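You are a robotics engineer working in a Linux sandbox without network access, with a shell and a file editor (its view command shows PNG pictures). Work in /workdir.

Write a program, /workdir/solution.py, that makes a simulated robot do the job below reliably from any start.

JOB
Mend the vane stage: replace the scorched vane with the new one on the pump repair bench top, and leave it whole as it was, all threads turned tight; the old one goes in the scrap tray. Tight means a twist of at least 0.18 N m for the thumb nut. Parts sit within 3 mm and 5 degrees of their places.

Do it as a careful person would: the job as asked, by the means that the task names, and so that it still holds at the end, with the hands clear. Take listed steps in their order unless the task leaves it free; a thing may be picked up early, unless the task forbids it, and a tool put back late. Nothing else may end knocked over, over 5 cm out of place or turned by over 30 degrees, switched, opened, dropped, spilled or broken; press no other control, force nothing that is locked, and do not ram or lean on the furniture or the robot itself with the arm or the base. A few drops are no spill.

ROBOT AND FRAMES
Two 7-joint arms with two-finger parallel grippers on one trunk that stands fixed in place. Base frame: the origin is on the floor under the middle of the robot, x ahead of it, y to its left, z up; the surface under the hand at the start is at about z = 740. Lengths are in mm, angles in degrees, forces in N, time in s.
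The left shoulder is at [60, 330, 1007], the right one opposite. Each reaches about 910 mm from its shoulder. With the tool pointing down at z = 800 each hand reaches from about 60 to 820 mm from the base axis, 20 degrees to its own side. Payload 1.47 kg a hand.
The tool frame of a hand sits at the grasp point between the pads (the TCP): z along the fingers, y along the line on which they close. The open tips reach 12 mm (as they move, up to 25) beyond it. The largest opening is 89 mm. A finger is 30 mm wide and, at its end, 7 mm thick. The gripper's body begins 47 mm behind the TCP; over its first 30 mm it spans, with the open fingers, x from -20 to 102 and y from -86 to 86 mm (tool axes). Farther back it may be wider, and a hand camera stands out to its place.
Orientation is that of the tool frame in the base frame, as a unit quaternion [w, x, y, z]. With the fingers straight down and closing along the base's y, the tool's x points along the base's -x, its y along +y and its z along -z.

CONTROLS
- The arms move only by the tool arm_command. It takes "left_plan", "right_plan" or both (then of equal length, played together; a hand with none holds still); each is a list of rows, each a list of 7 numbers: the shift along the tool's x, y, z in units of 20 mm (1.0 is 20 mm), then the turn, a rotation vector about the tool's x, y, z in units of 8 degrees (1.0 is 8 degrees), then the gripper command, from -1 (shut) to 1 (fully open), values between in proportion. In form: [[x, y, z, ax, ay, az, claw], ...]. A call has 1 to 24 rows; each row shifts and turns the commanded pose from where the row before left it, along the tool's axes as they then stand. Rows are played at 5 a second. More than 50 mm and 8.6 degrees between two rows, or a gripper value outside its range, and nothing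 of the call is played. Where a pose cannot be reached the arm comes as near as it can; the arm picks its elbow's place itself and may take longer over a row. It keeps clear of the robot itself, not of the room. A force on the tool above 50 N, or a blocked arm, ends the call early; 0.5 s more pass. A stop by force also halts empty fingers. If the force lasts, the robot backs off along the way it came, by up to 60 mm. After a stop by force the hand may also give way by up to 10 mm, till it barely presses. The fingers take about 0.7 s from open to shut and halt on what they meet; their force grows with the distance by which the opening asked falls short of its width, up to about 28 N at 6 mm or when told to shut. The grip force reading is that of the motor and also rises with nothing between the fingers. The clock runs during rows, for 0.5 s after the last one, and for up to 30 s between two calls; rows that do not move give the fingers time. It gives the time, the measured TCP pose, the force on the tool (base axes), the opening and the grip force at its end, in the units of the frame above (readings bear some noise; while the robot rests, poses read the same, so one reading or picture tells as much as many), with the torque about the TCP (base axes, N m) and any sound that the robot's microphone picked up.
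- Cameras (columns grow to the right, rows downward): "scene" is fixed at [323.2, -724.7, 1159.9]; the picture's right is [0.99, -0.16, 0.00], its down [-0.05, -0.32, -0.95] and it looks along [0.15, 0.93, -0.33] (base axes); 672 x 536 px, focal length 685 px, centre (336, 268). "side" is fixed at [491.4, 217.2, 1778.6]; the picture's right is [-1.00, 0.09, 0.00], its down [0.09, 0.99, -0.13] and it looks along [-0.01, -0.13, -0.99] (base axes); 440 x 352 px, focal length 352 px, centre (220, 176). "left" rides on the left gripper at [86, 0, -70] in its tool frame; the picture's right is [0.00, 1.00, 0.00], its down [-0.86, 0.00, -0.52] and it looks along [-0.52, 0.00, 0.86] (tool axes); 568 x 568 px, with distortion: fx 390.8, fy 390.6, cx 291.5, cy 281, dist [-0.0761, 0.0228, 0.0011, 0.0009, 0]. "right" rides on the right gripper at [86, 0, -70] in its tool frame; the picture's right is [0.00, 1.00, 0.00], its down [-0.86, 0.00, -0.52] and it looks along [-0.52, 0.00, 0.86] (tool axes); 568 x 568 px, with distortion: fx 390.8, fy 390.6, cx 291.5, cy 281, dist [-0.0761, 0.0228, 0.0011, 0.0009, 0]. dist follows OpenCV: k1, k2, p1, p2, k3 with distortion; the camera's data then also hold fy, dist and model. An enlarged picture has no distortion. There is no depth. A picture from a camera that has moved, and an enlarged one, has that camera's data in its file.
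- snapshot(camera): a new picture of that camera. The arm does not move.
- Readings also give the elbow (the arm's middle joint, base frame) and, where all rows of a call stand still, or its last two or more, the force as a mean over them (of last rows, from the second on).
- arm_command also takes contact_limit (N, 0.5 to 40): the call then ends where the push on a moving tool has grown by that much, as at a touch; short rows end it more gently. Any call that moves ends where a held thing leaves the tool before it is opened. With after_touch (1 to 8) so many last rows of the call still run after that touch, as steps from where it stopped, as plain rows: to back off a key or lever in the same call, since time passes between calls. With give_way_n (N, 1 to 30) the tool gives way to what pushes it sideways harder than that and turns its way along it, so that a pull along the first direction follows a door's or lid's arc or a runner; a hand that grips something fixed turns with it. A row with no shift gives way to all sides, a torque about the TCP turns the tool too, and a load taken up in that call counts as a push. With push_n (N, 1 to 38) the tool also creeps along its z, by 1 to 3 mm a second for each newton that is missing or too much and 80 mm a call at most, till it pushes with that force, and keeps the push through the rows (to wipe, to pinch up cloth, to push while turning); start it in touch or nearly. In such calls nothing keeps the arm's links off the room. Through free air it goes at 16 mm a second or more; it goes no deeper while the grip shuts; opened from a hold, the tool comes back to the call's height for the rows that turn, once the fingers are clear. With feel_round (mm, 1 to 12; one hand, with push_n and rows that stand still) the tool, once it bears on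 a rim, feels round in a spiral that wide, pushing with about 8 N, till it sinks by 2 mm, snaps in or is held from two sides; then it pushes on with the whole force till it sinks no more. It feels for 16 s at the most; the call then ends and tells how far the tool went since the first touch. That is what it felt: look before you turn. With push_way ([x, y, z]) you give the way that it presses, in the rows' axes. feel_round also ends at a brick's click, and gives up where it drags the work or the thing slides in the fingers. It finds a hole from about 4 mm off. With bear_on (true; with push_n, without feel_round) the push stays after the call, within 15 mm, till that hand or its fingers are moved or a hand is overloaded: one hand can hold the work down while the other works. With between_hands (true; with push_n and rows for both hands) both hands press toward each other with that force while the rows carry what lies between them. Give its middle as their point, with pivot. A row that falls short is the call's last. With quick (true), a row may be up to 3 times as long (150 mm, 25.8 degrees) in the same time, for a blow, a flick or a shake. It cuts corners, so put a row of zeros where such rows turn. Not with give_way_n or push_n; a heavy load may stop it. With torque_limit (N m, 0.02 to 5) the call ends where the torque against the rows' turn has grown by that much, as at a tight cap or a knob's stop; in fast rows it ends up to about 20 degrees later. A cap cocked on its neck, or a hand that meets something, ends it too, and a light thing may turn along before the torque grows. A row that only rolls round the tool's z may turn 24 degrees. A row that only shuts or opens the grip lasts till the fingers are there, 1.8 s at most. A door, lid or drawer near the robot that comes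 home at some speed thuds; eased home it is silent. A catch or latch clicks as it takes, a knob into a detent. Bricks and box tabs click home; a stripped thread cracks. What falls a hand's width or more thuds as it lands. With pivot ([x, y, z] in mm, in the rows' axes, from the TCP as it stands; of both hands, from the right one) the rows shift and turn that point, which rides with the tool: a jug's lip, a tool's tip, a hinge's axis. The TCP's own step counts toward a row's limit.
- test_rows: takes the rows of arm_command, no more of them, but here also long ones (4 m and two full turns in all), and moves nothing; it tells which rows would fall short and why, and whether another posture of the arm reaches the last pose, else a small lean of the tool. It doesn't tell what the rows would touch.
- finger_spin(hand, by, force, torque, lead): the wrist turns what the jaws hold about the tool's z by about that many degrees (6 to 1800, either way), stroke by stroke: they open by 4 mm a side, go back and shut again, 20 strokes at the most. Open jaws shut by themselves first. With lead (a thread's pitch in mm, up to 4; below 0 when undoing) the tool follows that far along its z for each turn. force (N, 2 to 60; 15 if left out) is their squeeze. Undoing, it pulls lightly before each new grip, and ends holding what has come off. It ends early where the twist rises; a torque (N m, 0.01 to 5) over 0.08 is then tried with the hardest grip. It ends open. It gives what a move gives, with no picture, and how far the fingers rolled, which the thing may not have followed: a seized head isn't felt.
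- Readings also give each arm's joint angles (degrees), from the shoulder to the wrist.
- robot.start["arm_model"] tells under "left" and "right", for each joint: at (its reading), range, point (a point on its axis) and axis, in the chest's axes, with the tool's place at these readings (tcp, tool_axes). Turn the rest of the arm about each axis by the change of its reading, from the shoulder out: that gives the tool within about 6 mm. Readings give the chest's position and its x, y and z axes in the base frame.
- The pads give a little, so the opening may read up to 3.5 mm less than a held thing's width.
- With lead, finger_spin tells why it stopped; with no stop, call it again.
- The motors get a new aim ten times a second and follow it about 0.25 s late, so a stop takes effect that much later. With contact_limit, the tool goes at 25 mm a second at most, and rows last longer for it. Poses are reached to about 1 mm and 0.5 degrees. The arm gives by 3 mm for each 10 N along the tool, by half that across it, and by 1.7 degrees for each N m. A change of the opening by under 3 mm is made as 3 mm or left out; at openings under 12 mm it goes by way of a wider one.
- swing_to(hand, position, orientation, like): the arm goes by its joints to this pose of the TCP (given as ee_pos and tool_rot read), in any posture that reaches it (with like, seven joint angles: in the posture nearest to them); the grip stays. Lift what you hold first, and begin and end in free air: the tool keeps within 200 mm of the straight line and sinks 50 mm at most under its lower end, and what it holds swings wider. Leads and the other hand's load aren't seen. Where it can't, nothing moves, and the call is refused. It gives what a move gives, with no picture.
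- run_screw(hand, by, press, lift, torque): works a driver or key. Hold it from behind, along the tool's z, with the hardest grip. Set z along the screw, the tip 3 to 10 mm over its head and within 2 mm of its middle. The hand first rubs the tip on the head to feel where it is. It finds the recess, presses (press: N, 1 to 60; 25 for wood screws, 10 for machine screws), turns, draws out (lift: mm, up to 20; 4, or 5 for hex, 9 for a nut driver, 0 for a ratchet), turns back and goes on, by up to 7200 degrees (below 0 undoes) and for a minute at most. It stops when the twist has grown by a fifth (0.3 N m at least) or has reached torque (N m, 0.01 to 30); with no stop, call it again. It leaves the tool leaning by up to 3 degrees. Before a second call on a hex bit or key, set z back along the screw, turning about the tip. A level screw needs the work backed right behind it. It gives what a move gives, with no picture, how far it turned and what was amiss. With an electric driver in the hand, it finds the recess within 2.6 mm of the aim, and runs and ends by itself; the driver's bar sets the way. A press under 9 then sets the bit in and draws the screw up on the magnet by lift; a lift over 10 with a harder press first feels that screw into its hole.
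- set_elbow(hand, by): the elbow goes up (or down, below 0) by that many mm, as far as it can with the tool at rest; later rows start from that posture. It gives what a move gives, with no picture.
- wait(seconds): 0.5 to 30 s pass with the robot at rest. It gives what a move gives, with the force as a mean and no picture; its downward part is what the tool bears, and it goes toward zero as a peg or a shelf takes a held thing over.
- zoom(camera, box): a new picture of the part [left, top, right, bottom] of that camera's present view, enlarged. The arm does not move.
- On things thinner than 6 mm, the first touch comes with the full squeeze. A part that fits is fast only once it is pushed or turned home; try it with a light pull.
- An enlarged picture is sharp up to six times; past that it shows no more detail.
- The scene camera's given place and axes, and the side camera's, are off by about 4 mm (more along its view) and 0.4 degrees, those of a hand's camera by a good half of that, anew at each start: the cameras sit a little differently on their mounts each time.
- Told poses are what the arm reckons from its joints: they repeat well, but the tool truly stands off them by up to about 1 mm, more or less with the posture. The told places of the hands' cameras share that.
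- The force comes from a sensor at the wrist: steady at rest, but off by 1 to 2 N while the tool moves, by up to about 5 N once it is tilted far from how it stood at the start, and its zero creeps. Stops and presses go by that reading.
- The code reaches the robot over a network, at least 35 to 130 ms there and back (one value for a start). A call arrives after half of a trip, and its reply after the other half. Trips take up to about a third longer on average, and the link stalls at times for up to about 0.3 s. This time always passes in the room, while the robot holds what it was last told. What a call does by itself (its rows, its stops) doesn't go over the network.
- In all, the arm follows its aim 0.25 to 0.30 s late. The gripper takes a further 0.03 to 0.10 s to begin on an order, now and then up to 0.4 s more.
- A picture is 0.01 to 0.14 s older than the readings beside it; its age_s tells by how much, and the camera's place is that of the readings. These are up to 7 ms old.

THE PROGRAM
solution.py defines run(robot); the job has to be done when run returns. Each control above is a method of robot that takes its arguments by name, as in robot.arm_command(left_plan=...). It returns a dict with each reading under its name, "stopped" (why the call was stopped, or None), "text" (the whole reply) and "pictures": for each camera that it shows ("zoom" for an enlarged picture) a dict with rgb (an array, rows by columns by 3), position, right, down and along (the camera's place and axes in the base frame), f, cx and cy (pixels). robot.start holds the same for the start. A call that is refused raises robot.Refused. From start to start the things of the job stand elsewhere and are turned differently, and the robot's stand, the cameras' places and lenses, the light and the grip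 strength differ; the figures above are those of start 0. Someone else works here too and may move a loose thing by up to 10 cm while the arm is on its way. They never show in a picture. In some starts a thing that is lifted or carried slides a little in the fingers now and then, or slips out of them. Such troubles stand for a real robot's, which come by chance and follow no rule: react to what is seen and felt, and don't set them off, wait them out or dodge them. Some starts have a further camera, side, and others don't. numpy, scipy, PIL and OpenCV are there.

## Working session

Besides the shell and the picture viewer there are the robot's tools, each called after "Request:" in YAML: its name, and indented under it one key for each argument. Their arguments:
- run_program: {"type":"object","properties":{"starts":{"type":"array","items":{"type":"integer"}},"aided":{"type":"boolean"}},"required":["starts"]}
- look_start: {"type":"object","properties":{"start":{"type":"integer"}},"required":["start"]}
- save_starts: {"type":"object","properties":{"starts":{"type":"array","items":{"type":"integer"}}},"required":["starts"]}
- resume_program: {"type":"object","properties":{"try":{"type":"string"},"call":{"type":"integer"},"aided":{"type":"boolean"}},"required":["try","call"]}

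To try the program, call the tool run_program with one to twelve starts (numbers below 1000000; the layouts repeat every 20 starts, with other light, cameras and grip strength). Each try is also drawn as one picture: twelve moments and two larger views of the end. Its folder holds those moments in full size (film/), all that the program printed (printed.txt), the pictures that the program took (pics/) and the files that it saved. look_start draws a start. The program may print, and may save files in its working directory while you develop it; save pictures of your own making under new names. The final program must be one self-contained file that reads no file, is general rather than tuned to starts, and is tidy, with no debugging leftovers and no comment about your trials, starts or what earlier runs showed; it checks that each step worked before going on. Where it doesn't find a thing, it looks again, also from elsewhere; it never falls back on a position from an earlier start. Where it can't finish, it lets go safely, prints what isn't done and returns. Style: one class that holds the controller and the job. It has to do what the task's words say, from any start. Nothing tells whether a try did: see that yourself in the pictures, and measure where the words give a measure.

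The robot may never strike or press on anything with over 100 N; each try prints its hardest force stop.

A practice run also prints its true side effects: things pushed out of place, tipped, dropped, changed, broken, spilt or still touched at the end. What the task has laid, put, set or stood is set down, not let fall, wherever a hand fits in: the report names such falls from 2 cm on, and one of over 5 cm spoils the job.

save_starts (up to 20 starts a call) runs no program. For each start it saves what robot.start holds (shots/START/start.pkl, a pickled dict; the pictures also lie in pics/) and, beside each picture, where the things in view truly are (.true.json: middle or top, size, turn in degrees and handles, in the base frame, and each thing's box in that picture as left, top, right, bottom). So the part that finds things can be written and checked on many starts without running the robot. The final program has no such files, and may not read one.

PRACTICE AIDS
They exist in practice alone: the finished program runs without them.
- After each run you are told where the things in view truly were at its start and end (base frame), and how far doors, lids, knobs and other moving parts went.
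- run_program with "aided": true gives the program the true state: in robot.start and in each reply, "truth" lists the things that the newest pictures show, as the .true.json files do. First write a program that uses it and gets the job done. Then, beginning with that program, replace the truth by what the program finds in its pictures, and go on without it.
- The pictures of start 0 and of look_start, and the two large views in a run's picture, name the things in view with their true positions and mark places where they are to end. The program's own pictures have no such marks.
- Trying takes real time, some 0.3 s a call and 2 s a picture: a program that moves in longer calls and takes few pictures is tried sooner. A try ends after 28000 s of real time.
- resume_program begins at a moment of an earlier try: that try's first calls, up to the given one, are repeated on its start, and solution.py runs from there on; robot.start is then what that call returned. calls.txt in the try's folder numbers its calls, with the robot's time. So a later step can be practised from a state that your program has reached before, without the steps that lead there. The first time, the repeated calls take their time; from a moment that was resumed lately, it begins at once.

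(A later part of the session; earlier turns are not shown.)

```bash
cd /workdir; cat dev/p1_vision.py
```

```text
"""Replace the scorched vane of the vane stage.

Lengths are in mm and angles in degrees. Poses are 4 x 4 matrices in the base frame. A part's own
frame lies in the middle of its underside, with x along the line of its holes or its long side.
"""
from contextlib import suppress
from dataclasses import dataclass

import cv2
import numpy as np
from scipy.optimize import least_squares
from scipy.spatial.transform import Rotation

DOWN = np.diag([1.0, -1.0, -1.0, 1.0])


def frame(x=0.0, y=0.0, z=0.0, yaw=0.0):
    """A level pose."""
    return nudge([x, y, z, 0, 0, yaw])


def nudge(step):
    """The pose for a shift and a rotation vector."""
    pose = np.eye(4)
    pose[:3, :3] = Rotation.from_rotvec(step[3:6], degrees=True).as_matrix()
    pose[:3, 3] = step[:3]
    return pose


def step_of(pose):
    """The shift and the rotation vector of a pose."""
    return np.r_[pose[:3, 3], Rotation.from_matrix(pose[:3, :3]).as_rotvec(degrees=True)]


def between(first, second):
    """The second pose as seen from the first."""
    return np.linalg.inv(first) @ second


def apply(pose, points):
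    """Points moved by a pose, or by each of many poses."""
    moved_points = np.asarray(points, float) @ np.swapaxes(pose[..., :3, :3], -1, -2)
    return moved_points + (pose[:3, 3] if pose.ndim == 2 else pose[:, None, :3, 3])


def yaw_of(pose):
    return float(np.degrees(np.arctan2(pose[1, 0], pose[0, 0])))


def wrap(angle, period=360):
    return (angle + period / 2) % period - period / 2


def at_height(pose, z):
    return frame(z=z - pose[2, 3]) @ pose


def gap(first, second):
    """The distance between two poses as seen from above."""
    return float(np.linalg.norm(first[:2, 3] - second[:2, 3]))


def arc(x, y, z, radius, first=0, last=360):
    """Samples of a level edge that is an arc, as rows of point, tangent and the normal of the face it bounds."""
    count = max(16, int(np.radians(abs(last - first)) * radius / 2))
    angle = np.radians(first + (last - first) * (np.arange(count) + 0.5) / count)
    cos, sin, zero, way = np.cos(angle), np.sin(angle), np.zeros(count), np.sign(last - first)
    return np.column_stack([x + radius * cos, y + radius * sin, z + zero, -way * sin, way * cos, zero,
                            zero, zero, 1 + zero])


def line(start, end, face=(0, 0, 1)):
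    """Samples of a straight edge, in the same form. An edge runs anticlockwise round its face."""
    way = np.subtract(end, start, dtype=float)
    length = np.linalg.norm(way)
    count = max(5, int(length))
    points = start + np.outer((np.arange(count) + 0.5) / count, way)
    return np.hstack([points, np.tile(np.r_[way / length, face], (count, 1))])


def moved(pose, edges):
    return np.hstack([apply(pose, edges[:, :3]), edges[:, 3:6] @ pose[:3, :3].T, edges[:, 6:] @ pose[:3, :3].T])


def both_faces(edges, height):
    """The edges of a top face together with those of the underside."""
    return np.vstack([edges, moved(frame(z=height) @ DOWN, edges)])


def both_ends(*edges):
    """Edges together with their copies half a turn on."""
    edges = np.vstack(edges)
    return np.vstack([edges, moved(frame(yaw=180), edges)])


def box_corners(xs, ys, zs):
    return np.array([(x, y, z) for x in xs for y in ys for z in zs], float)


def finger_length(opening):
    """How far the finger tips reach beyond the TCP."""
    return float(np.interp(opening, [0, 14, 26, 40, 60, 78, 89], [24.4, 25.3, 25, 24.1, 20.9, 16, 12.2]))


def colours(rgb):
    """Masks of the colours that the things of the job have."""
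    hue, saturation, value = np.moveaxis(cv2.cvtColor(rgb, cv2.COLOR_RGB2HSV_FULL).astype(float), -1, 0)
    hue = wrap(hue * 360 / 256)
    vivid = (saturation > 90) & (value > 45)
    return {"red": (saturation > 90) & (value > 25) & (hue > -25) & (hue < 13),
            "orange": vivid & (hue >= 13) & (hue < 37),
            "yellow": vivid & (hue >= 33) & (hue < 68),
            "white": (saturation < 70) & (value > 120),
            "dark": (value < 125) & ((saturation < 110) | (value < 40))}


def score_marks(rgb):
    """How strongly each cell of a map shows the thin bright lines that a scorched vane has, from 0 to 1."""
    ground = cv2.morphologyEx(rgb, cv2.MORPH_OPEN, np.ones((3, 3), np.uint8))
    lines = (rgb.astype(np.float32) - ground).min(axis=2) / (ground.max(axis=2) + 25.0)
    dark = cv2.erode(colours(ground)["dark"].astype(np.uint8), np.ones((3, 3), np.uint8))
    return cv2.GaussianBlur(((lines - 0.08) * 16).clip(0, 3) * dark, (0, 0), 2).clip(0, 1)


class View:
    """A picture with its camera's place, and with the pixels that the fingers hide."""

    def __init__(self, picture, mount, tool, opening):
        self.rgb = np.ascontiguousarray(picture["rgb"], np.uint8)
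        self.smooth = cv2.GaussianBlur(self.rgb.astype(np.float32), (0, 0), 0.8)
        self.focal = np.array([picture["f"], picture.get("fy", picture["f"])], float)
        self.centre = np.array([picture["cx"], picture["cy"]], float)
        self.dist = picture.get("dist", (0, 0, 0, 0, 0))
        self.pose = np.eye(4)
        self.pose[:3] = np.column_stack([picture[key] for key in ("right", "down", "along", "position")])
        self.pose = self.pose @ mount
        self.clear = np.zeros(self.rgb.shape[:2], np.uint8)
        self.clear[3:-3, 3:-3] = 255
        half, tip = opening / 2, finger_length(opening)
        for side in (-1, 1):
            for depth, inner, outer, zs in ((16, 0, 11, (tip - 45, tip + 1)), (16, 4, 20, (-47, tip - 32)),
                                            (14, 10, 45, (-55, tip - 52))):
                corners = box_corners((-depth, depth), (side * (half + inner), side * (half + outer)), zs)
                self.hide(apply(tool, corners))

    def hide(self, corners):
        """Take no notice of what lies within these corners, or behind them."""
        if (apply(np.linalg.inv(self.pose), corners)[:, 2] > 1).all():
            cv2.fillConvexPoly(self.clear, cv2.convexHull(self.project(corners).astype(np.int32)), 0)

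    def project(self, points, shift=np.eye(4)):
        """The pixels that show these points, for a camera that is shifted on its mount."""
        local = apply(np.linalg.inv(self.pose @ shift), points)
        x, y = np.moveaxis(np.clip(local[..., :2] / np.maximum(local[..., 2:], 1.0), -4, 4), -1, 0)
        k1, k2, p1, p2, k3 = self.dist
        r2 = np.minimum(x * x + y * y, 1.5)
        scale = 1 + r2 * (k1 + r2 * (k2 + r2 * k3))
        bent = np.stack([x * scale + 2 * p1 * x * y + p2 * (r2 + 2 * x * x),
                         y * scale + 2 * p2 * x * y + p1 * (r2 + 2 * y * y)], -1)
        return self.centre + self.focal * bent

    @staticmethod
    def read(image, pixels):
        pixels = np.asarray(pixels, np.float32)
        return cv2.remap(image, pixels[..., 0], pixels[..., 1], cv2.INTER_LINEAR)

    def plan(self, middle, half, cell):
        """The plane of a pose as a map (rows along its x), and the mask of what is seen of it."""
        ticks = np.arange(-round(half / cell), round(half / cell) + 1) * cell
        x, y = np.meshgrid(ticks, ticks, indexing="ij")
        pixels = self.project(apply(middle, np.stack([x, y, 0 * x], -1)))
        return self.read(self.rgb, pixels), self.read(self.clear, pixels) == 255

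    def share(self, colour, points):
        """The share of these points that shows a colour."""
        pixels = self.project(points)[None]
        seen = self.read(self.clear, pixels) == 255
        return float((colours(self.read(self.rgb, pixels))[colour] & seen).sum() / max(seen.sum(), 1))

    def faces(self, edges):
        """Which edge samples have one of their two faces turned to the camera."""
        normals = np.stack([edges[:, 6:], np.cross(edges[:, 3:6], edges[:, 6:])])
        return ((self.pose[:3, 3] - edges[:, :3]) * normals).sum(axis=2).max(axis=0) > 0

    def snap(self, edges, reach, shift):
        """For each edge sample in view: its point, the picture's edge near it, and the normal per mm."""
        points = edges[:, :3]
        pixels = self.project(points, shift)
        along = self.project(points + edges[:, 3:6], shift) - pixels
        along /= np.linalg.norm(along, axis=1, keepdims=True) + 1e-9
        normal = along[:, ::-1] * (1, -1)
        scale = self.focal[0] / np.linalg.norm(points - self.pose[:3, 3], axis=1)
        count = int(np.ceil(2 * reach * scale.max())) + 3
        ticks = np.arange(-count, count + 1) / 2
        strip = pixels[:, None] + ticks[:, None] * normal[:, None]
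        profile = sum(self.read(self.smooth, strip + side * along[:, None]) for side in (-1.5, 0, 1.5)) / 3
        slope = np.linalg.norm(np.gradient(profile, axis=1), axis=2) * 2
        slope[self.read(self.clear, strip) < 255] = 0
        peak = (slope[:, 1:-1] >= slope[:, :-2]) & (slope[:, 1:-1] > slope[:, 2:]) & (slope[:, :-2] * slope[:, 2:] > 0)
        worth = np.sqrt(slope[:, 1:-1]) * peak * np.exp(-(ticks[1:-1] / (reach * scale[:, None] + 1)) ** 2)
        best, rows = worth.argmax(axis=1) + 1, np.arange(len(points))
        low, top, high = (slope[rows, best + side] for side in (-1, 0, 1))
        offset = ticks[best] + np.clip((high - low) / (2 * top - low - high + 1e-6), -1, 1) / 4
        seen = (self.read(self.clear, pixels[None])[0] == 255) & self.faces(edges)
        found = seen & (worth.max(axis=1) > 0) & (top > 4)
        return seen, found, (pixels + offset[:, None] * normal)[found], (normal / scale[:, None])[found]


def fit(views, edges, pose, spread, mount_spread=(0,) * 6, reaches=(3, 2, 1.2, 0.7)):
    """Fit a model's edges to pictures.

    The spreads tell how far the pose and the camera's mount may be off in each of their six ways.
    Gives the pose, the mount's correction, and the share of the edges in view that were met.
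    """
    sigma = np.r_[spread, mount_spread].astype(float)
    free = sigma > 0

    def unpack(values):
        step = np.zeros(12)
        step[free] = values * sigma[free]
        return pose @ nudge(step[:6]), nudge(step[6:])

    def misses(values):
        placed, shift = unpack(values)
        return np.concatenate([((view.project(apply(placed, edges[found, :3]), shift) - pixels) * normal).sum(axis=1)
                               for view, (_, found, pixels, normal) in zip(views, matches)])

    def residuals(values):
        miss = misses(values) * 4 / reach
        return np.r_[np.sign(miss) * np.sqrt(np.log1p(miss ** 2)), values]

    values = np.zeros(free.sum())
    for reach in reaches:
        placed, shift = unpack(values)
        matches = [view.snap(moved(placed, edges), reach, shift) for view in views]
        values = least_squares(residuals, values, max_nfev=12).x
    in_view = max(sum(match[0].sum() for match in matches), 0.4 * len(edges) * len(views))
    return (*unpack(values), float((abs(misses(values)) < 0.4).sum() / in_view))


def edge_field(image):
    """The direction of the edge at each pixel, as the cosine and sine of twice its normal's angle from a column."""
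    gx, gy = np.gradient(cv2.GaussianBlur(image.astype(np.float32), (0, 0), 0.7), axis=(0, 1))
    field = np.dstack([(gx * gx - gy * gy).sum(-1), 2 * (gx * gy).sum(-1)])
    return field / ((gx * gx + gy * gy).sum(-1, keepdims=True) + 150)


def search(view, edges, middle, half, yaws, cell=1.0, count=6):
    """The likeliest level poses of a model around a pose, by the directions of the picture's edges."""
    height = np.median(edges[:, 2])
    edges = edges[abs(edges[:, 2] - height) < 2]
    size = int(np.hypot(edges[:, 0], edges[:, 1]).max() / cell) + 2
    image, seen = view.plan(middle @ frame(z=height), half + size * cell, cell)
    field = edge_field(image)
    field[cv2.erode(seen.astype(np.uint8), np.ones((5, 5), np.uint8)) == 0] = 0
    scores = []
    for yaw in yaws:
        turned = moved(frame(yaw=yaw), edges)
        cells = np.round(turned[:, :2] / cell).astype(int) + size
        tx, ty = turned[:, 3], turned[:, 4]
        kernel = np.zeros((2 * size + 1, 2 * size + 1, 2), np.float32)
        np.add.at(kernel, (cells[:, 0], cells[:, 1]), np.column_stack([ty * ty - tx * tx, -2 * tx * ty]))
        scores.append(cv2.matchTemplate(field, cv2.GaussianBlur(kernel, (0, 0), 0.6), cv2.TM_CCORR))
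    best, turn = np.max(scores, axis=0), np.argmax(scores, axis=0)
    poses = []
    for _ in range(count):
        i, j = np.unravel_index(best.argmax(), best.shape)
        x, y = (np.array([i, j]) - (len(best) - 1) / 2) * cell
        poses.append(middle @ frame(x, y, 0, yaws[turn[i, j]]))
        cv2.circle(best, (int(j), int(i)), int(8 / cell), -1e6, -1)
    return poses


class Outline:
    """Rates many poses of a model at once, by the edges and the colour in an enlarged picture."""

    def __init__(self, view, colour, point, cell):
        self.view = view
        self.scale = np.linalg.norm(point - view.pose[:3, 3]) / view.focal[0] / cell
        image = cv2.resize(view.rgb, None, fx=self.scale, fy=self.scale, interpolation=cv2.INTER_AREA)
        clear = cv2.resize(view.clear, image.shape[1::-1], interpolation=cv2.INTER_AREA) == 255
        off_colour = cv2.distanceTransform((clear & ~colours(image)[colour]).astype(np.uint8), cv2.DIST_L2, 3)
        field = edge_field(image) * (clear * (3 - off_colour).clip(0.2, 1))[..., None]
        self.layers = np.dstack([field, (off_colour - 1).clip(0, 10) / 10 + 0.3 * ~clear]).astype(np.float32)

    def rate(self, edges, poses, blur):
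        """The higher, the better the model in each of the poses meets the picture's edges and stays in its colour."""
        local = (np.linalg.inv(self.view.pose) @ poses).astype(np.float32)
        edges = edges.astype(np.float32)
        turn = np.swapaxes(local[:, :3, :3], 1, 2)
        points, tangents = apply(local, edges[:, :3]), edges[:, 3:6] @ turn
        flat = points[..., :2] / points[..., 2:]
        x, y = np.moveaxis(tangents[..., :2] - flat * tangents[..., 2:], -1, 0)
        eye = -(local[:, None, :3, 3] @ local[:, :3, :3])[:, 0]
        shown = np.max([eye @ normal.T - (edges[:, :3] * normal).sum(axis=1)
                        for normal in (edges[:, 6:], np.cross(edges[:, 3:6], edges[:, 6:]))], axis=0) > 0
        pixels = ((self.view.centre + 0.5 + self.view.focal * flat) * self.scale - 0.5).astype(np.float32)
        layers = cv2.remap(cv2.GaussianBlur(self.layers, (0, 0), blur), pixels, None, cv2.INTER_LINEAR,
                           borderValue=(0, 0, 0.4))
        along = (layers[..., 0] * (x * x - y * y) - layers[..., 1] * 2 * x * y) / (x * x + y * y + 1e-6)
        return (along * shown).sum(axis=1) / shown.sum(axis=1) * np.hypot(1, blur / 1.5) - layers[..., 2].mean(axis=1)


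def search_anyhow(views, edges, colour, point, count=6):
    """The likeliest poses of a model that lies anyhow near a point: random ones that are bettered step by step."""
    rng = np.random.default_rng(0)
    middle = (edges[:, :3].max(axis=0) + edges[:, :3].min(axis=0)) / 2
    edges = moved(frame(*-middle), edges[::len(edges) // 70 + 1])
    size = np.linalg.norm(edges[:, :3], axis=1).max()
    cell = 0.3 + size / 70
    outlines = [Outline(view, colour, point, cell) for view in views]

    def shaken(poses, shift, turn):
        poses = poses.copy()
        poses[:, :3, :3] = Rotation.from_rotvec(rng.normal(0, turn, (len(poses), 3))).as_matrix() @ poses[:, :3, :3]
        poses[:, :3, 3] += rng.normal(0, shift, (len(poses), 3))
        return poses

    def rate(poses, blur):
        return sum(outline.rate(edges, poses, blur) for outline in outlines)

    level = [frame(*point, yaw) @ nudge(np.r_[0, 0, 0, tip]) for yaw in range(0, 360, 6)
             for tip in ((0, 0, 0), (180, 0, 0), (90, 0, 0), (0, 90, 0))]
    poses = np.tile(level, (50, 1, 1))
    poses = np.vstack([shaken(poses, size / 5 + 3, 0), shaken(poses, size / 5 + 3, 0.5)])
    for keep, blur in ((400, 4), (200, 3), (100, 2), (40, 1.2), (20, 0.7)):
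        merits = rate(poses, blur)
        order = np.argsort(-merits)[:keep]
        poses, merits = poses[order], merits[order]
        for _ in range(5):
            step = blur * cell * rng.uniform(0.3, 1)
            options = shaken(np.repeat(poses, 4, axis=0), step, 1.5 * step / size).reshape(-1, 4, 4, 4)
            rated = rate(options.reshape(-1, 4, 4), blur).reshape(-1, 4)
            better = rated.max(axis=1) > merits
            poses[better] = options[better, rated.argmax(axis=1)[better]]
            merits = np.maximum(merits, rated.max(axis=1))
    return [pose @ frame(*-middle) for pose in poses[np.argsort(-merits)[:count]]]


STUD = 50.0
OUTLINE = both_ends(arc(0, 0, 0, 38.85, 16, 164), arc(STUD, 0, 0, 11, -115, 115))
HOLES = both_ends(arc(STUD, 0, 0, 4.6))
NUT_EDGES = np.vstack([arc(0, 0, 14, 13), arc(0, 0, 14, 4.1)])
COVER_EDGES = np.vstack([moved(frame(z=6.9), np.vstack([OUTLINE, HOLES])), arc(0, 0, 24, 11.5)])
RING_EDGES = np.vstack([moved(frame(z=30), np.vstack([OUTLINE, HOLES])), arc(0, 0, 30, 32)])
VANE_EDGES = both_ends(line((8, 3, 28.8), (-8, 3, 28.8)), line((9, -2.4, 28.8), (9, 2.4, 28.8)))
NUT_RIMS = both_faces(arc(0, 0, 14, 13), 14)
COVER_RIMS = np.vstack([both_faces(moved(frame(z=6.9), OUTLINE), 7), arc(0, 0, 24, 11.5)])
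RING_RIMS = both_faces(np.vstack([moved(frame(z=30), OUTLINE), arc(0, 0, 30, 32, 360, 0)]), 30)
VANE_RIMS = both_faces(np.vstack([VANE_EDGES, both_ends(line((8.9, 2.9, 1), (8.9, 2.9, 28), (1, 0, 0)))]), 29)
CLOSED_EDGES = np.vstack([both_ends(arc(0, 0, 83, 38.4, 28, 152), moved(frame(STUD, 0, 83), NUT_EDGES)),
                          arc(0, 0, 100, 11.5)])
OPEN_EDGES = np.vstack([arc(6.3, 0, 75, 23.5, 12, 168), arc(6.3, 0, 75, 23.5, 192, 348),
                        line((-15, 3.7, 75), (28, 3.7, 75)), line((-15, -3.7, 75), (28, -3.7, 75)),
                        both_ends(arc(STUD, 0, 95, 2))])
```

```bash
cd /workdir; wc dev/p2_job.py; sed -n 1,480p dev/p2_job.py
```

```text
 1055  6035 50575 dev/p2_job.py

# A block is an upright box with round corners: half length, half width, bottom, top, corner radius.
STAGE_BLOCKS = [(85, 60, 0, 6, 0), (38, 38, 0, 46, 38), (68, 45, 40, 46, 22), (30, 24, 46, 75, 20)]
STUD_BLOCK = (3, 3, 46, 95, 3)
TRAY_BLOCK = (66, 51, 0, 26, 8)
HOLDER_BLOCKS = [(46, 20, 0, 5, 0), (14, 8, 0, 14, 0)]
LEAFLET_STEPS = [(97, 40), (112, 100), (132, 160), (152, 270)]    # the room kept for it behind the stage


def outside(block, points):
    """How far points lie outside a block: sideways, and above or below it."""
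    half_length, half_width, bottom, top, radius = block
    flat = abs(points[..., :2]) - (half_length - radius, half_width - radius)
    side = np.linalg.norm(np.maximum(flat, 0), axis=-1) + np.minimum(flat.max(axis=-1), 0) - radius
    return side, np.maximum(bottom - points[..., 2], points[..., 2] - top)


def gripper(opening):
    """Points on the outside of the fingers, the gripper, its camera and the wrist, in the tool's frame."""
    half, tip = opening / 2, finger_length(opening)
    return np.vstack([box_corners((-15, -7, 0, 7, 15), (-half - 7, -half, half, half + 7), (tip,)),
                      box_corners((-15, 0, 15), (-half - 10, -half, half, half + 10), (tip - 14, tip - 28)),
                      box_corners((-15, 15), (-half - 22, half + 22), (tip - 45,)),
                      box_corners((-20, 20), np.linspace(-half - 42, half + 42, 7), (-47,)),
                      box_corners((50, 76, 102), (-22, 0, 22), (-47,)),
                      box_corners((-40, 0, 40), (-55, 0, 55), (-90, -150))])


def sloped(pitch, roll=0.0):
    """The way down in the frame of a tool whose camera side is raised by a pitch."""
    pitch, roll = np.radians([pitch, roll])
    return np.array([-np.sin(pitch) * np.cos(roll), np.sin(roll), np.cos(pitch) * np.cos(roll)])


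def hanging(down, yaw):
    """The tool at the origin with this way down, and with its camera side turned to a yaw."""
    tool = DOWN @ nudge(np.r_[0, 0, 0, Rotation.align_vectors([(0, 0, 1)], [down])[0].as_rotvec(degrees=True)])
    return frame(yaw=yaw - yaw_of(tool)) @ tool


SHOULDER = {"left": (60, 330), "right": (60, -330)}
REACH = 680.0       # from a shoulder, with the tool pointing down
BENCH = 740.0       # rough height of the bench top; a touch on the stage gives the exact one
LOOSE = 30.0        # height of the loose things, which may be anywhere on the bench
STUD_TOP = 95.0
PITCH = 1.0
THREAD = 6.0        # how far a nut rises till it is free
STROKE = 238.0      # one turn of the wrist on a nut
TIGHT = 0.30        # twist aimed for, in N m
TILTS = (-30, 60)   # how far the camera side of the tool can be lowered and raised over the bench
TRIES = 8
LEVEL = (3, 3, 0, 0, 0, 4)


@dataclass
class Grip:
    """Two opposite faces of a part."""
    pose: np.ndarray    # in the middle between them, with y across
    width: float
    half: tuple         # of a face, along x and z


@dataclass(eq=False)
class Part:
    name: str
    colour: str
    edges: np.ndarray   # those seen from above while it stands upright
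    rims: np.ndarray    # all of them
    face: np.ndarray    # points that show its colour from above
    blocks: list
    grips: list         # the first is for the upright part
    hold: np.ndarray    # pose of the TCP on the upright part
    opening: float      # of the fingers that come for it
    period: int         # the turn after which it is the same again
    totter: float       # the lean from which it falls back on its foot
    seat: np.ndarray    # its place in the stage's frame
    either_way_up: bool = True
    pose: np.ndarray = None     # where it was last seen or left

    @property
    def size(self):
        return max(block[0] for block in self.blocks)

    @property
    def middle(self):
        return np.array([0, 0, self.blocks[0][3] / 2])


def nut(side):
    face = np.vstack([arc(0, 0, 14, 8), arc(0, 0, 9, 12.5), arc(0, 0, 4, 12.5)])[:, :3]
    grips = [Grip(frame(z=7, yaw=yaw), 25.4, (3, 7)) for yaw in range(0, 180, 15)]
    return Part("thumb nut", "yellow", NUT_EDGES, NUT_RIMS, face, [(13, 13, 0, 14, 13)],
                grips + [Grip(nudge([0, 0, 7, 90, 0, 0]), 14, (8, 8))],
                frame(z=27.5) @ DOWN, 36, 15, 35, frame(side * STUD, 0, 83))


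def cover():
    grips = [Grip(frame(z=17, yaw=yaw), 25, (3, 7)) for yaw in range(0, 180, 30)]
    grips += [Grip(frame(z=3.5, yaw=yaw), 77.5, (3, 3.5)) for yaw in (-36, -18, 0, 18, 36)]
    return Part("end cover", "white", COVER_EDGES, COVER_RIMS, arc(0, 0, 7, 30)[:, :3],
                [(39, 39, 0, 7, 39), (61, 11, 0, 7, 11), (13, 13, 7, 24, 13)], grips,
                frame(z=35) @ DOWN, 44, 180, 70, frame(z=76), either_way_up=False)


def ring():
    grips = [Grip(frame(z=15, yaw=yaw), 78, (3, 15)) for yaw in (0, -18, 18, -36, 36)]
    return Part("stator ring", "red", RING_EDGES, RING_RIMS, arc(0, 0, 30, 35.5)[:, :3],
                [(39, 39, 0, 30, 39), (61, 11, 0, 30, 11)], grips,
                frame(z=26) @ DOWN, 89, 180, 40, frame(z=46))


def vane(name, colour):
    grips = [Grip(frame(z=14.5), 6, (9, 14.5)), Grip(frame(z=14.5, yaw=90), 18, (3, 14.5)),
             Grip(nudge([0, 0, 14.5, 90, 0, 0]), 29, (9, 3))]
    return Part(name, colour, VANE_EDGES, VANE_RIMS, box_corners((-6, -3, 0, 3, 6), (-1, 1), (29,)),
                [(9, 3, 0, 29, 0)], grips, frame(z=43) @ DOWN, 20, 180, 6, frame(-20, 0, 46))


class Unfinished(Exception):
    """The job cannot go on."""


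class Lost(Exception):
    """The part that was carried has left the fingers."""


class VaneJob:
    """Controls both arms and mends the vane stage."""

    def __init__(self, robot):
        self.robot = robot
        self.state = robot.start
        self.aim = {hand: self.tool(hand) for hand in SHOULDER}
        self.claw = {hand: 1.0 for hand in SHOULDER}
        self.mount = {hand: np.eye(4) for hand in SHOULDER}
        self.stages = {hand: frame(520, 0, BENCH, 90) for hand in SHOULDER}     # as each hand reckons it
        self.hand = "right"     # the hand at work
        self.held = None        # the part in that hand,
        self.grasp = None       # its pose in the tool's frame
        self.width = None       # and its width between the pads
        self.tray = None
        self.holder = None
        self.failed_holds = []
        self.first_tools = dict(self.aim)
        self.first_views = {hand: View(robot.start["pictures"][hand], np.eye(4), self.tool(hand), 89)
                            for hand in SHOULDER}
        self.nuts, self.cover, self.ring = [nut(-1), nut(1)], cover(), ring()
        self.old, self.new = vane("scorched vane", "dark"), vane("new vane", "orange")

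    # Readings

    def reading(self, name):
        return self.state[f"{self.hand}_{name}"]

    def tool(self, hand=None):
        hand = hand or self.hand
        pose = frame(*self.state[hand + "_ee_pos"])
        pose[:3, :3] = Rotation.from_quat(np.roll(self.state[hand + "_tool_rot"], -1)).as_matrix()
        return pose

    @property
    def stage(self):
        return self.stages[self.hand]

    @property
    def bench(self):
        return self.stage[2, 3]

    def bearing(self, pose):
        """The direction of a pose from the shoulder: a tool with this yaw has its wrist in mid range."""
        x, y = pose[:2, 3] - SHOULDER[self.hand]
        return float(np.degrees(np.arctan2(y, x)))

    def wind(self, pose):
        """How far the wrist is turned from mid range with the tool in this pose."""
        lean = 20 if self.hand == "right" else -20
        return wrap(yaw_of(pose) - self.bearing(pose) - lean) + lean

    def strain(self, tool):
        """How awkward a pose of the tool is for the arm."""
        outward = (tool[:2, 3] - SHOULDER[self.hand]) / np.linalg.norm(tool[:2, 3] - SHOULDER[self.hand])
        slant = tool[:2, 2] @ outward
        reach = np.linalg.norm(apply(tool, (0, 0, -240))[:2] - SHOULDER[self.hand])
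        wind = abs(self.wind(tool))
        return (0.02 * wind + 0.5 * max(wind - 125, 0) + 0.3 * max(reach - REACH, 300 - reach, 0)
                + 60 * max(abs(slant) - 0.5, 0))

    def look(self, at=None, radius=0):
        """A picture from the hand's camera at rest, enlarged to a radius around a point if one is given."""
        self.state = self.robot.wait(seconds=0.5)
        if at is None:
            picture = self.robot.snapshot(camera=self.hand)["pictures"][self.hand]
        else:
            whole, tool = self.first_views[self.hand], self.first_tools[self.hand]
            at = apply(tool @ np.linalg.inv(self.tool()), at)
            size = len(whole.rgb)
            half = min(radius * whole.focal[0] / np.linalg.norm(at - whole.pose[:3, 3]), size / 2)
            middle = np.clip(whole.project(at), half, size - half)
            box = [int(value) for value in np.r_[middle - half, middle + half]]
            picture = self.robot.zoom(camera=self.hand, box=box)["pictures"]["zoom"]
        return View(picture, self.mount[self.hand], self.tool(), self.reading("grip_width"))

    # What stands where

    def blocks(self, but=None):
        """The known things but for one part, as poses with their blocks."""
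        blocks = [(self.stage, block) for block in STAGE_BLOCKS]
        blocks += [(self.stage @ frame(side * STUD), STUD_BLOCK) for side in (-1, 1)]
        blocks += [(frame(self.stage[0, 3] + front + 200, 0, self.bench), (200, 700, 0, top, 0))
                   for front, top in LEAFLET_STEPS]
        blocks += [(self.tray, TRAY_BLOCK)] + [(self.holder, block) for block in HOLDER_BLOCKS]
        blocks += [(part.pose, block) for part in (*self.nuts, self.cover, self.ring, self.new, self.old)
                   if part is not but for block in part.blocks]
        return [(pose, block) for pose, block in blocks if pose is not None]

    def room(self, points, but=None):
        """The distance from each point to the nearest of the known things; below 0 within one."""
        room = np.full(points.shape[:-1], np.inf)
        for pose, block in self.blocks(but):
            side, over = outside(block, apply(np.linalg.inv(pose), points))
            room = np.minimum(room, np.hypot(side.clip(0), over.clip(0)) + np.maximum(side, over).clip(None, 0))
        return room

    def floor(self, points, margin, but=None):
        """The height of the highest thing within a margin of each point, as seen from above."""
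        floor = np.full(points.shape[:-1], self.bench)
        for pose, block in self.blocks(but):
            side, _ = outside(block, apply(np.linalg.inv(frame(*pose[:3, 3], yaw_of(pose))), points))
            floor = np.where(side < margin, np.maximum(floor, pose[2, 3] + block[3]), floor)
        return floor

    def load(self):
        """Points on the held part, in the tool's frame."""
        return apply(self.grasp, self.held.rims[::3, :3]) if self.held else np.zeros((0, 3))

    # Motion

    def play(self, rows, **limits):
        """Play rows of shift and turn. Tells whether they ran to their end."""
        for first in range(0, len(rows), 24):
            plan = [[float(value) for value in row] for row in rows[first:first + 24]]
            self.state = self.robot.arm_command(**{self.hand + "_plan": plan}, **limits)
            if self.state["stopped"]:
                self.aim[self.hand] = self.tool()
            if self.held and self.reading("grip_width") < self.width - 4.5:
                self.held.pose, self.held = self.tool() @ self.grasp, None
                raise Lost
            if self.state["stopped"]:
                return False
        return True

    def way_to(self, target, pace=30):
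        """Poses along a straight line, turning the way which keeps the wrist in its range."""
        start = self.aim[self.hand]
        swing = self.wind(target) + self.bearing(target) - self.wind(start) - self.bearing(start)
        rest = step_of(between(frame(yaw=swing) @ start, target))[3:]
        shift = target[:3, 3] - start[:3, 3]
        turn = abs(swing) + np.linalg.norm(rest)
        count = int(np.ceil(max(np.linalg.norm(shift) / pace, turn / 8.2, 1)))
        poses = []
        for share in np.linspace(0, 1, count + 1):
            pose = frame(yaw=swing * share) @ start @ nudge(np.r_[0, 0, 0, rest * share])
            pose[:3, 3] = start[:3, 3] + shift * share
            poses.append(pose)
        return poses

    def rows_to(self, target):
        poses = self.way_to(target, 40)
        self.aim[self.hand] = target
        return [self.row(step_of(between(a, b))) for a, b in zip(poses, poses[1:])]

    def rows_round(self, angle, rise=0.0):
        """Rows that only roll the tool, anticlockwise as seen from above."""
        count = int(np.ceil(abs(angle) / 23.9))
        step = np.array([0, 0, -rise, 0, 0, -angle])
        self.aim[self.hand] = self.aim[self.hand] @ nudge(step)
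        return [self.row(step / count) for _ in range(count)]

    def rows_grip(self, opening):
        self.claw[self.hand] = float(np.clip(2 * opening / 89 - 1, -1, 1))
        return [self.row(np.zeros(6))]

    def rows_true(self):
        """A row that makes up for most of what the tool stands off its aim."""
        aim = self.aim[self.hand]
        return [self.row(np.r_[0.7 * (aim[:3, 3] - self.tool()[:3, 3]) @ aim[:3, :3], 0, 0, 0])]

    def row(self, step):
        return np.r_[step[:3] / 20, step[3:] / 8, self.claw[self.hand]]

    def grip(self, opening):
        self.play(self.rows_grip(opening))

    def move(self, target, **limits):
        return self.play(self.rows_to(target), **limits)

    def rise(self, by):
        return self.move(frame(z=by) @ self.aim[self.hand])

    def miss(self):
        """How far the tool stands off its aim. The arm moves in steps of about a millimetre."""
        off = self.tool()[:3, 3] - self.aim[self.hand][:3, 3]
        return float(np.linalg.norm(off * (1, 1, 0.5)))

    def settle(self, target):
        """Go to a pose close by, and correct what the arm leaves over."""
        self.move(target)
        for _ in range(3):
            if self.miss() < 0.65 or np.linalg.norm(self.reading("ft_force")) > 6:
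                break
            self.play(self.rows_true())

    def travel(self, target):
        """Go over what is in the way to a pose, or to the lowest free one above it. Tells whether the arm got there.

        A part is carried no higher than the way asks for.
        """
        start, way = self.aim[self.hand], np.array(self.way_to(target))
        points = apply(way, np.vstack([gripper(self.reading("grip_width")), self.load()]))
        floor = np.maximum(self.floor(points, 14, self.held), self.bench + LOOSE) + 7
        free = way[:, 2, 3] + (floor - points[..., 2]).max(axis=1)
        wish = np.full(len(way), min(start[2, 3], target[2, 3])) if self.held else way[:, 2, 3]
        heights = np.max([wish, free, np.r_[free[1:], free[-1]], np.r_[free[0], free[:-1]]], axis=0)
        heights[0] = max(heights[0], start[2, 3])
        end = at_height(target, max(target[2, 3], free[-1]))
        rows = [row for pose in [*map(at_height, way, heights), end] for row in self.rows_to(pose)]
        arrived = self.play([row for row in rows if abs(row[:6]).max() > 1e-4])
        off = step_of(between(self.tool(), end))
        if not arrived or np.linalg.norm(off[:3]) > 4 or np.linalg.norm(off[3:]) > 3:
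            self.aim[self.hand] = self.tool()
            return False
        return True

    def feel_to(self, target, force=5):
        """Go to a pose or to a touch. Tells how far short of the pose the tool has stayed."""
        way = target[:3, 3] - self.tool()[:3, 3]
        way /= np.linalg.norm(way)
        for _ in range(3):
            before = self.tool()[:3, 3]
            if self.move(target, contact_limit=force) or (self.tool()[:3, 3] - before) @ way < 1:
                break
        return float((target[:3, 3] - self.tool()[:3, 3]) @ way)

    def use(self, hand):
        """Go on with this hand, with the other one out of the way."""
        if hand != self.hand:
            self.rest()
            self.hand = hand

    def use_for(self, pose, hand):
        """Go on with this hand, or with the other one if only that reaches a pose well."""
        distance = {name: np.linalg.norm(pose[:2, 3] - place) for name, place in SHOULDER.items()}
        self.use(hand if distance[hand] < REACH else min(distance, key=distance.get))

    def rest(self):
        side = np.sign(SHOULDER[self.hand][1])
        self.travel(frame(z=60) @ self.aim[self.hand])
        self.travel(frame(370, side * 340, self.bench + 320, -side * 110) @ DOWN)

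    # Finding things

    def outlooks(self, around):
        """Pictures from more and more places around a pose."""
        for x, y, height, turn in ((0, 0, 250, 90), (0, 0, 250, -90), (-90, 110, 300, 0), (-90, -110, 300, 0),
                                   (-60, 200, 340, -90), (-60, -200, 340, 90)):
            spot = frame(min(around[0, 3] + x, 620), around[1, 3] + y, self.bench + height)
            self.travel(spot @ frame(yaw=self.bearing(spot) + turn) @ DOWN)
            yield self.look()

    def stage_in(self, views, half):
        """The closed stage in these pictures, or None."""
        best, best_score = None, 0.5
        for view in views:
            for guess in search(view, CLOSED_EDGES, self.stage, half, range(0, 180, 15), cell=1.5):
                pose, _, score = fit([view], CLOSED_EDGES, guess, (4, 4, 4, 0, 0, 8), reaches=(8, 5, 3, 2, 1.2))
                nuts = min(view.share("yellow", apply(pose @ part.seat, part.face)) for part in self.nuts)
                wall = view.share("red", apply(pose, np.vstack([arc(0, 0, z, 39)[:, :3] for z in (52, 60, 68)])))
                score += min(nuts, 0.3) + min(wall, 0.1) * 3 - 0.4
                if score > best_score:
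                    best, best_score = pose, score
        return best

    def find_stage(self):
        stage = self.stage_in(self.first_views.values(), 260)
        for view in self.outlooks(self.stage) if stage is None else ():
            stage = self.stage_in([view], 300)
            if stage is not None:
                break
        if stage is None:
            raise Unfinished("the vane stage was not found")
        stage = stage if abs(wrap(yaw_of(stage) - 45)) < 90 else stage @ frame(yaw=180)
        self.stages = dict.fromkeys(SHOULDER, stage)

    def survey(self):
        """Measure the stage, and how the camera sits on this hand, by a touch and from several sides."""
        def above(height, turn, along=0):
            return frame(*apply(stage, (along, 0, height)), self.bearing(stage) + turn) @ DOWN

        def look():
            return self.look(apply(stage, (0, 0, 90)), 74)

        stage, turn = self.stage, 90 * np.sign(self.wind(self.aim[self.hand]))
        self.travel(above(190, turn))
        views = [look()]
        stage, _, score = fit(views, CLOSED_EDGES, stage, (4, 4, 4, 0, 0, 4), reaches=(8, 5, 3, 2, 1.2))
        if score < 0.4:
            raise Unfinished("the vane stage is not as expected")
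        knob = 100 + finger_length(0)
        self.play(self.rows_grip(0) + self.rows_to(above(knob + 15, turn)))
        if self.feel_to(above(knob - 10, turn), force=3) < 1:
            raise Unfinished("the cover's knob was not felt")
        stage = at_height(stage, self.tool()[2, 3] - knob)
        self.play(self.rows_to(above(140, turn)) + self.rows_grip(89))
        for roll, height, along in ((0, 140, 0), (-turn, 150, -45), (0, 150, 45), (-turn, 140, 0), (0, 190, 0)):
            turn += roll
            self.play(self.rows_round(roll) + self.rows_to(above(height, turn, along)))
            views.append(look())
        stage, mount, score = fit(views, CLOSED_EDGES, stage, LEVEL, (2.5, 2.5, 3, 0.4, 0.4, 0.4),
                                  reaches=(5, 3, 2, 1.2, 0.7, 0.5))
        if score < 0.4:
            raise Unfinished("the vane stage could not be measured")
        self.stages[self.hand], self.mount[self.hand] = stage, mount
        for part in (*self.nuts, self.cover, self.ring):
            part.pose = stage @ part.seat

    def tray_in(self, view, around):
        """The scrap tray in a picture, or None."""
        middle = frame(*around[:2, 3], self.bench + 22)
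        image, seen = view.plan(middle, 300, 2)
        mask = cv2.morphologyEx((colours(image)["yellow"] & seen).astype(np.uint8), cv2.MORPH_OPEN, np.ones((3, 3)))
        outlines = cv2.findContours(mask, cv2.RETR_EXTERNAL, cv2.CHAIN_APPROX_SIMPLE)[0]
        if not outlines:
            return None
        (y, x), sides, angle = cv2.minAreaRect(max(outlines, key=cv2.contourArea))
        if not (55 < max(sides) < 85 and 40 < min(sides) < 68):
            return None
        return at_height(middle, self.bench) @ frame(2 * x - 300, 2 * y - 300, 0, 90 * (sides[0] > sides[1]) - angle)

    def find_tray(self, view):
        around = self.tray if self.tray is not None else frame(50, 250) @ frame(*self.stage[:3, 3])
        tray = self.tray_in(view, around)
        for view in self.outlooks(around) if tray is None else ():
            tray = self.tray_in(view, around)
            if tray is not None:
                break
        if tray is None:
            raise Unfinished("the scrap tray was not found")
        self.tray = tray

    def find_new_vane(self):
        around = frame(60, -250, 4) @ frame(*self.stage[:3, 3])
        for view in self.outlooks(around):
            self.new.pose = self.part_in(view, self.new, around, 150)
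            if self.new.pose is not None:
                self.holder = frame(z=-4) @ self.new.pose
                return
        raise Unfinished("the new vane was not found")

    def part_in(self, view, part, around, half):
        """An upright part at the height of a pose and near it, or None."""
        yaws = range(0, 180, 6) if part.period == 180 else [0]
        spread = (3, 3, 0.3, 0, 0, 5 if part.period == 180 else 0)
        best, best_score = None, 0.55
        for guess in search(view, part.edges, frame(*around[:3, 3]), half, yaws):
            pose, _, score = fit([view], part.edges, guess, spread)
            if view.share(part.colour, apply(pose, part.face)) > 0.2 and score > best_score:
                best, best_score = pose, score
        return best

    def handiest(self, part, pose):
        """Of the poses in which an upright part looks the same, the one in which the hand gets at it best."""
        def merit(option):
            tool = option @ part.hold
            turn = wrap(yaw_of(tool) - yaw_of(self.aim[self.hand]))
            room = self.room(apply(tool, gripper(part.opening)), part).min()
            return min(room, 12) - self.strain(tool) - 0.03 * abs(turn)
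        return max((pose @ frame(yaw=turn) for turn in range(0, 360, part.period)), key=merit)

    def hover(self, part, pose):
        """Bring the open hand over a pose of a part, where the camera sees it."""
```

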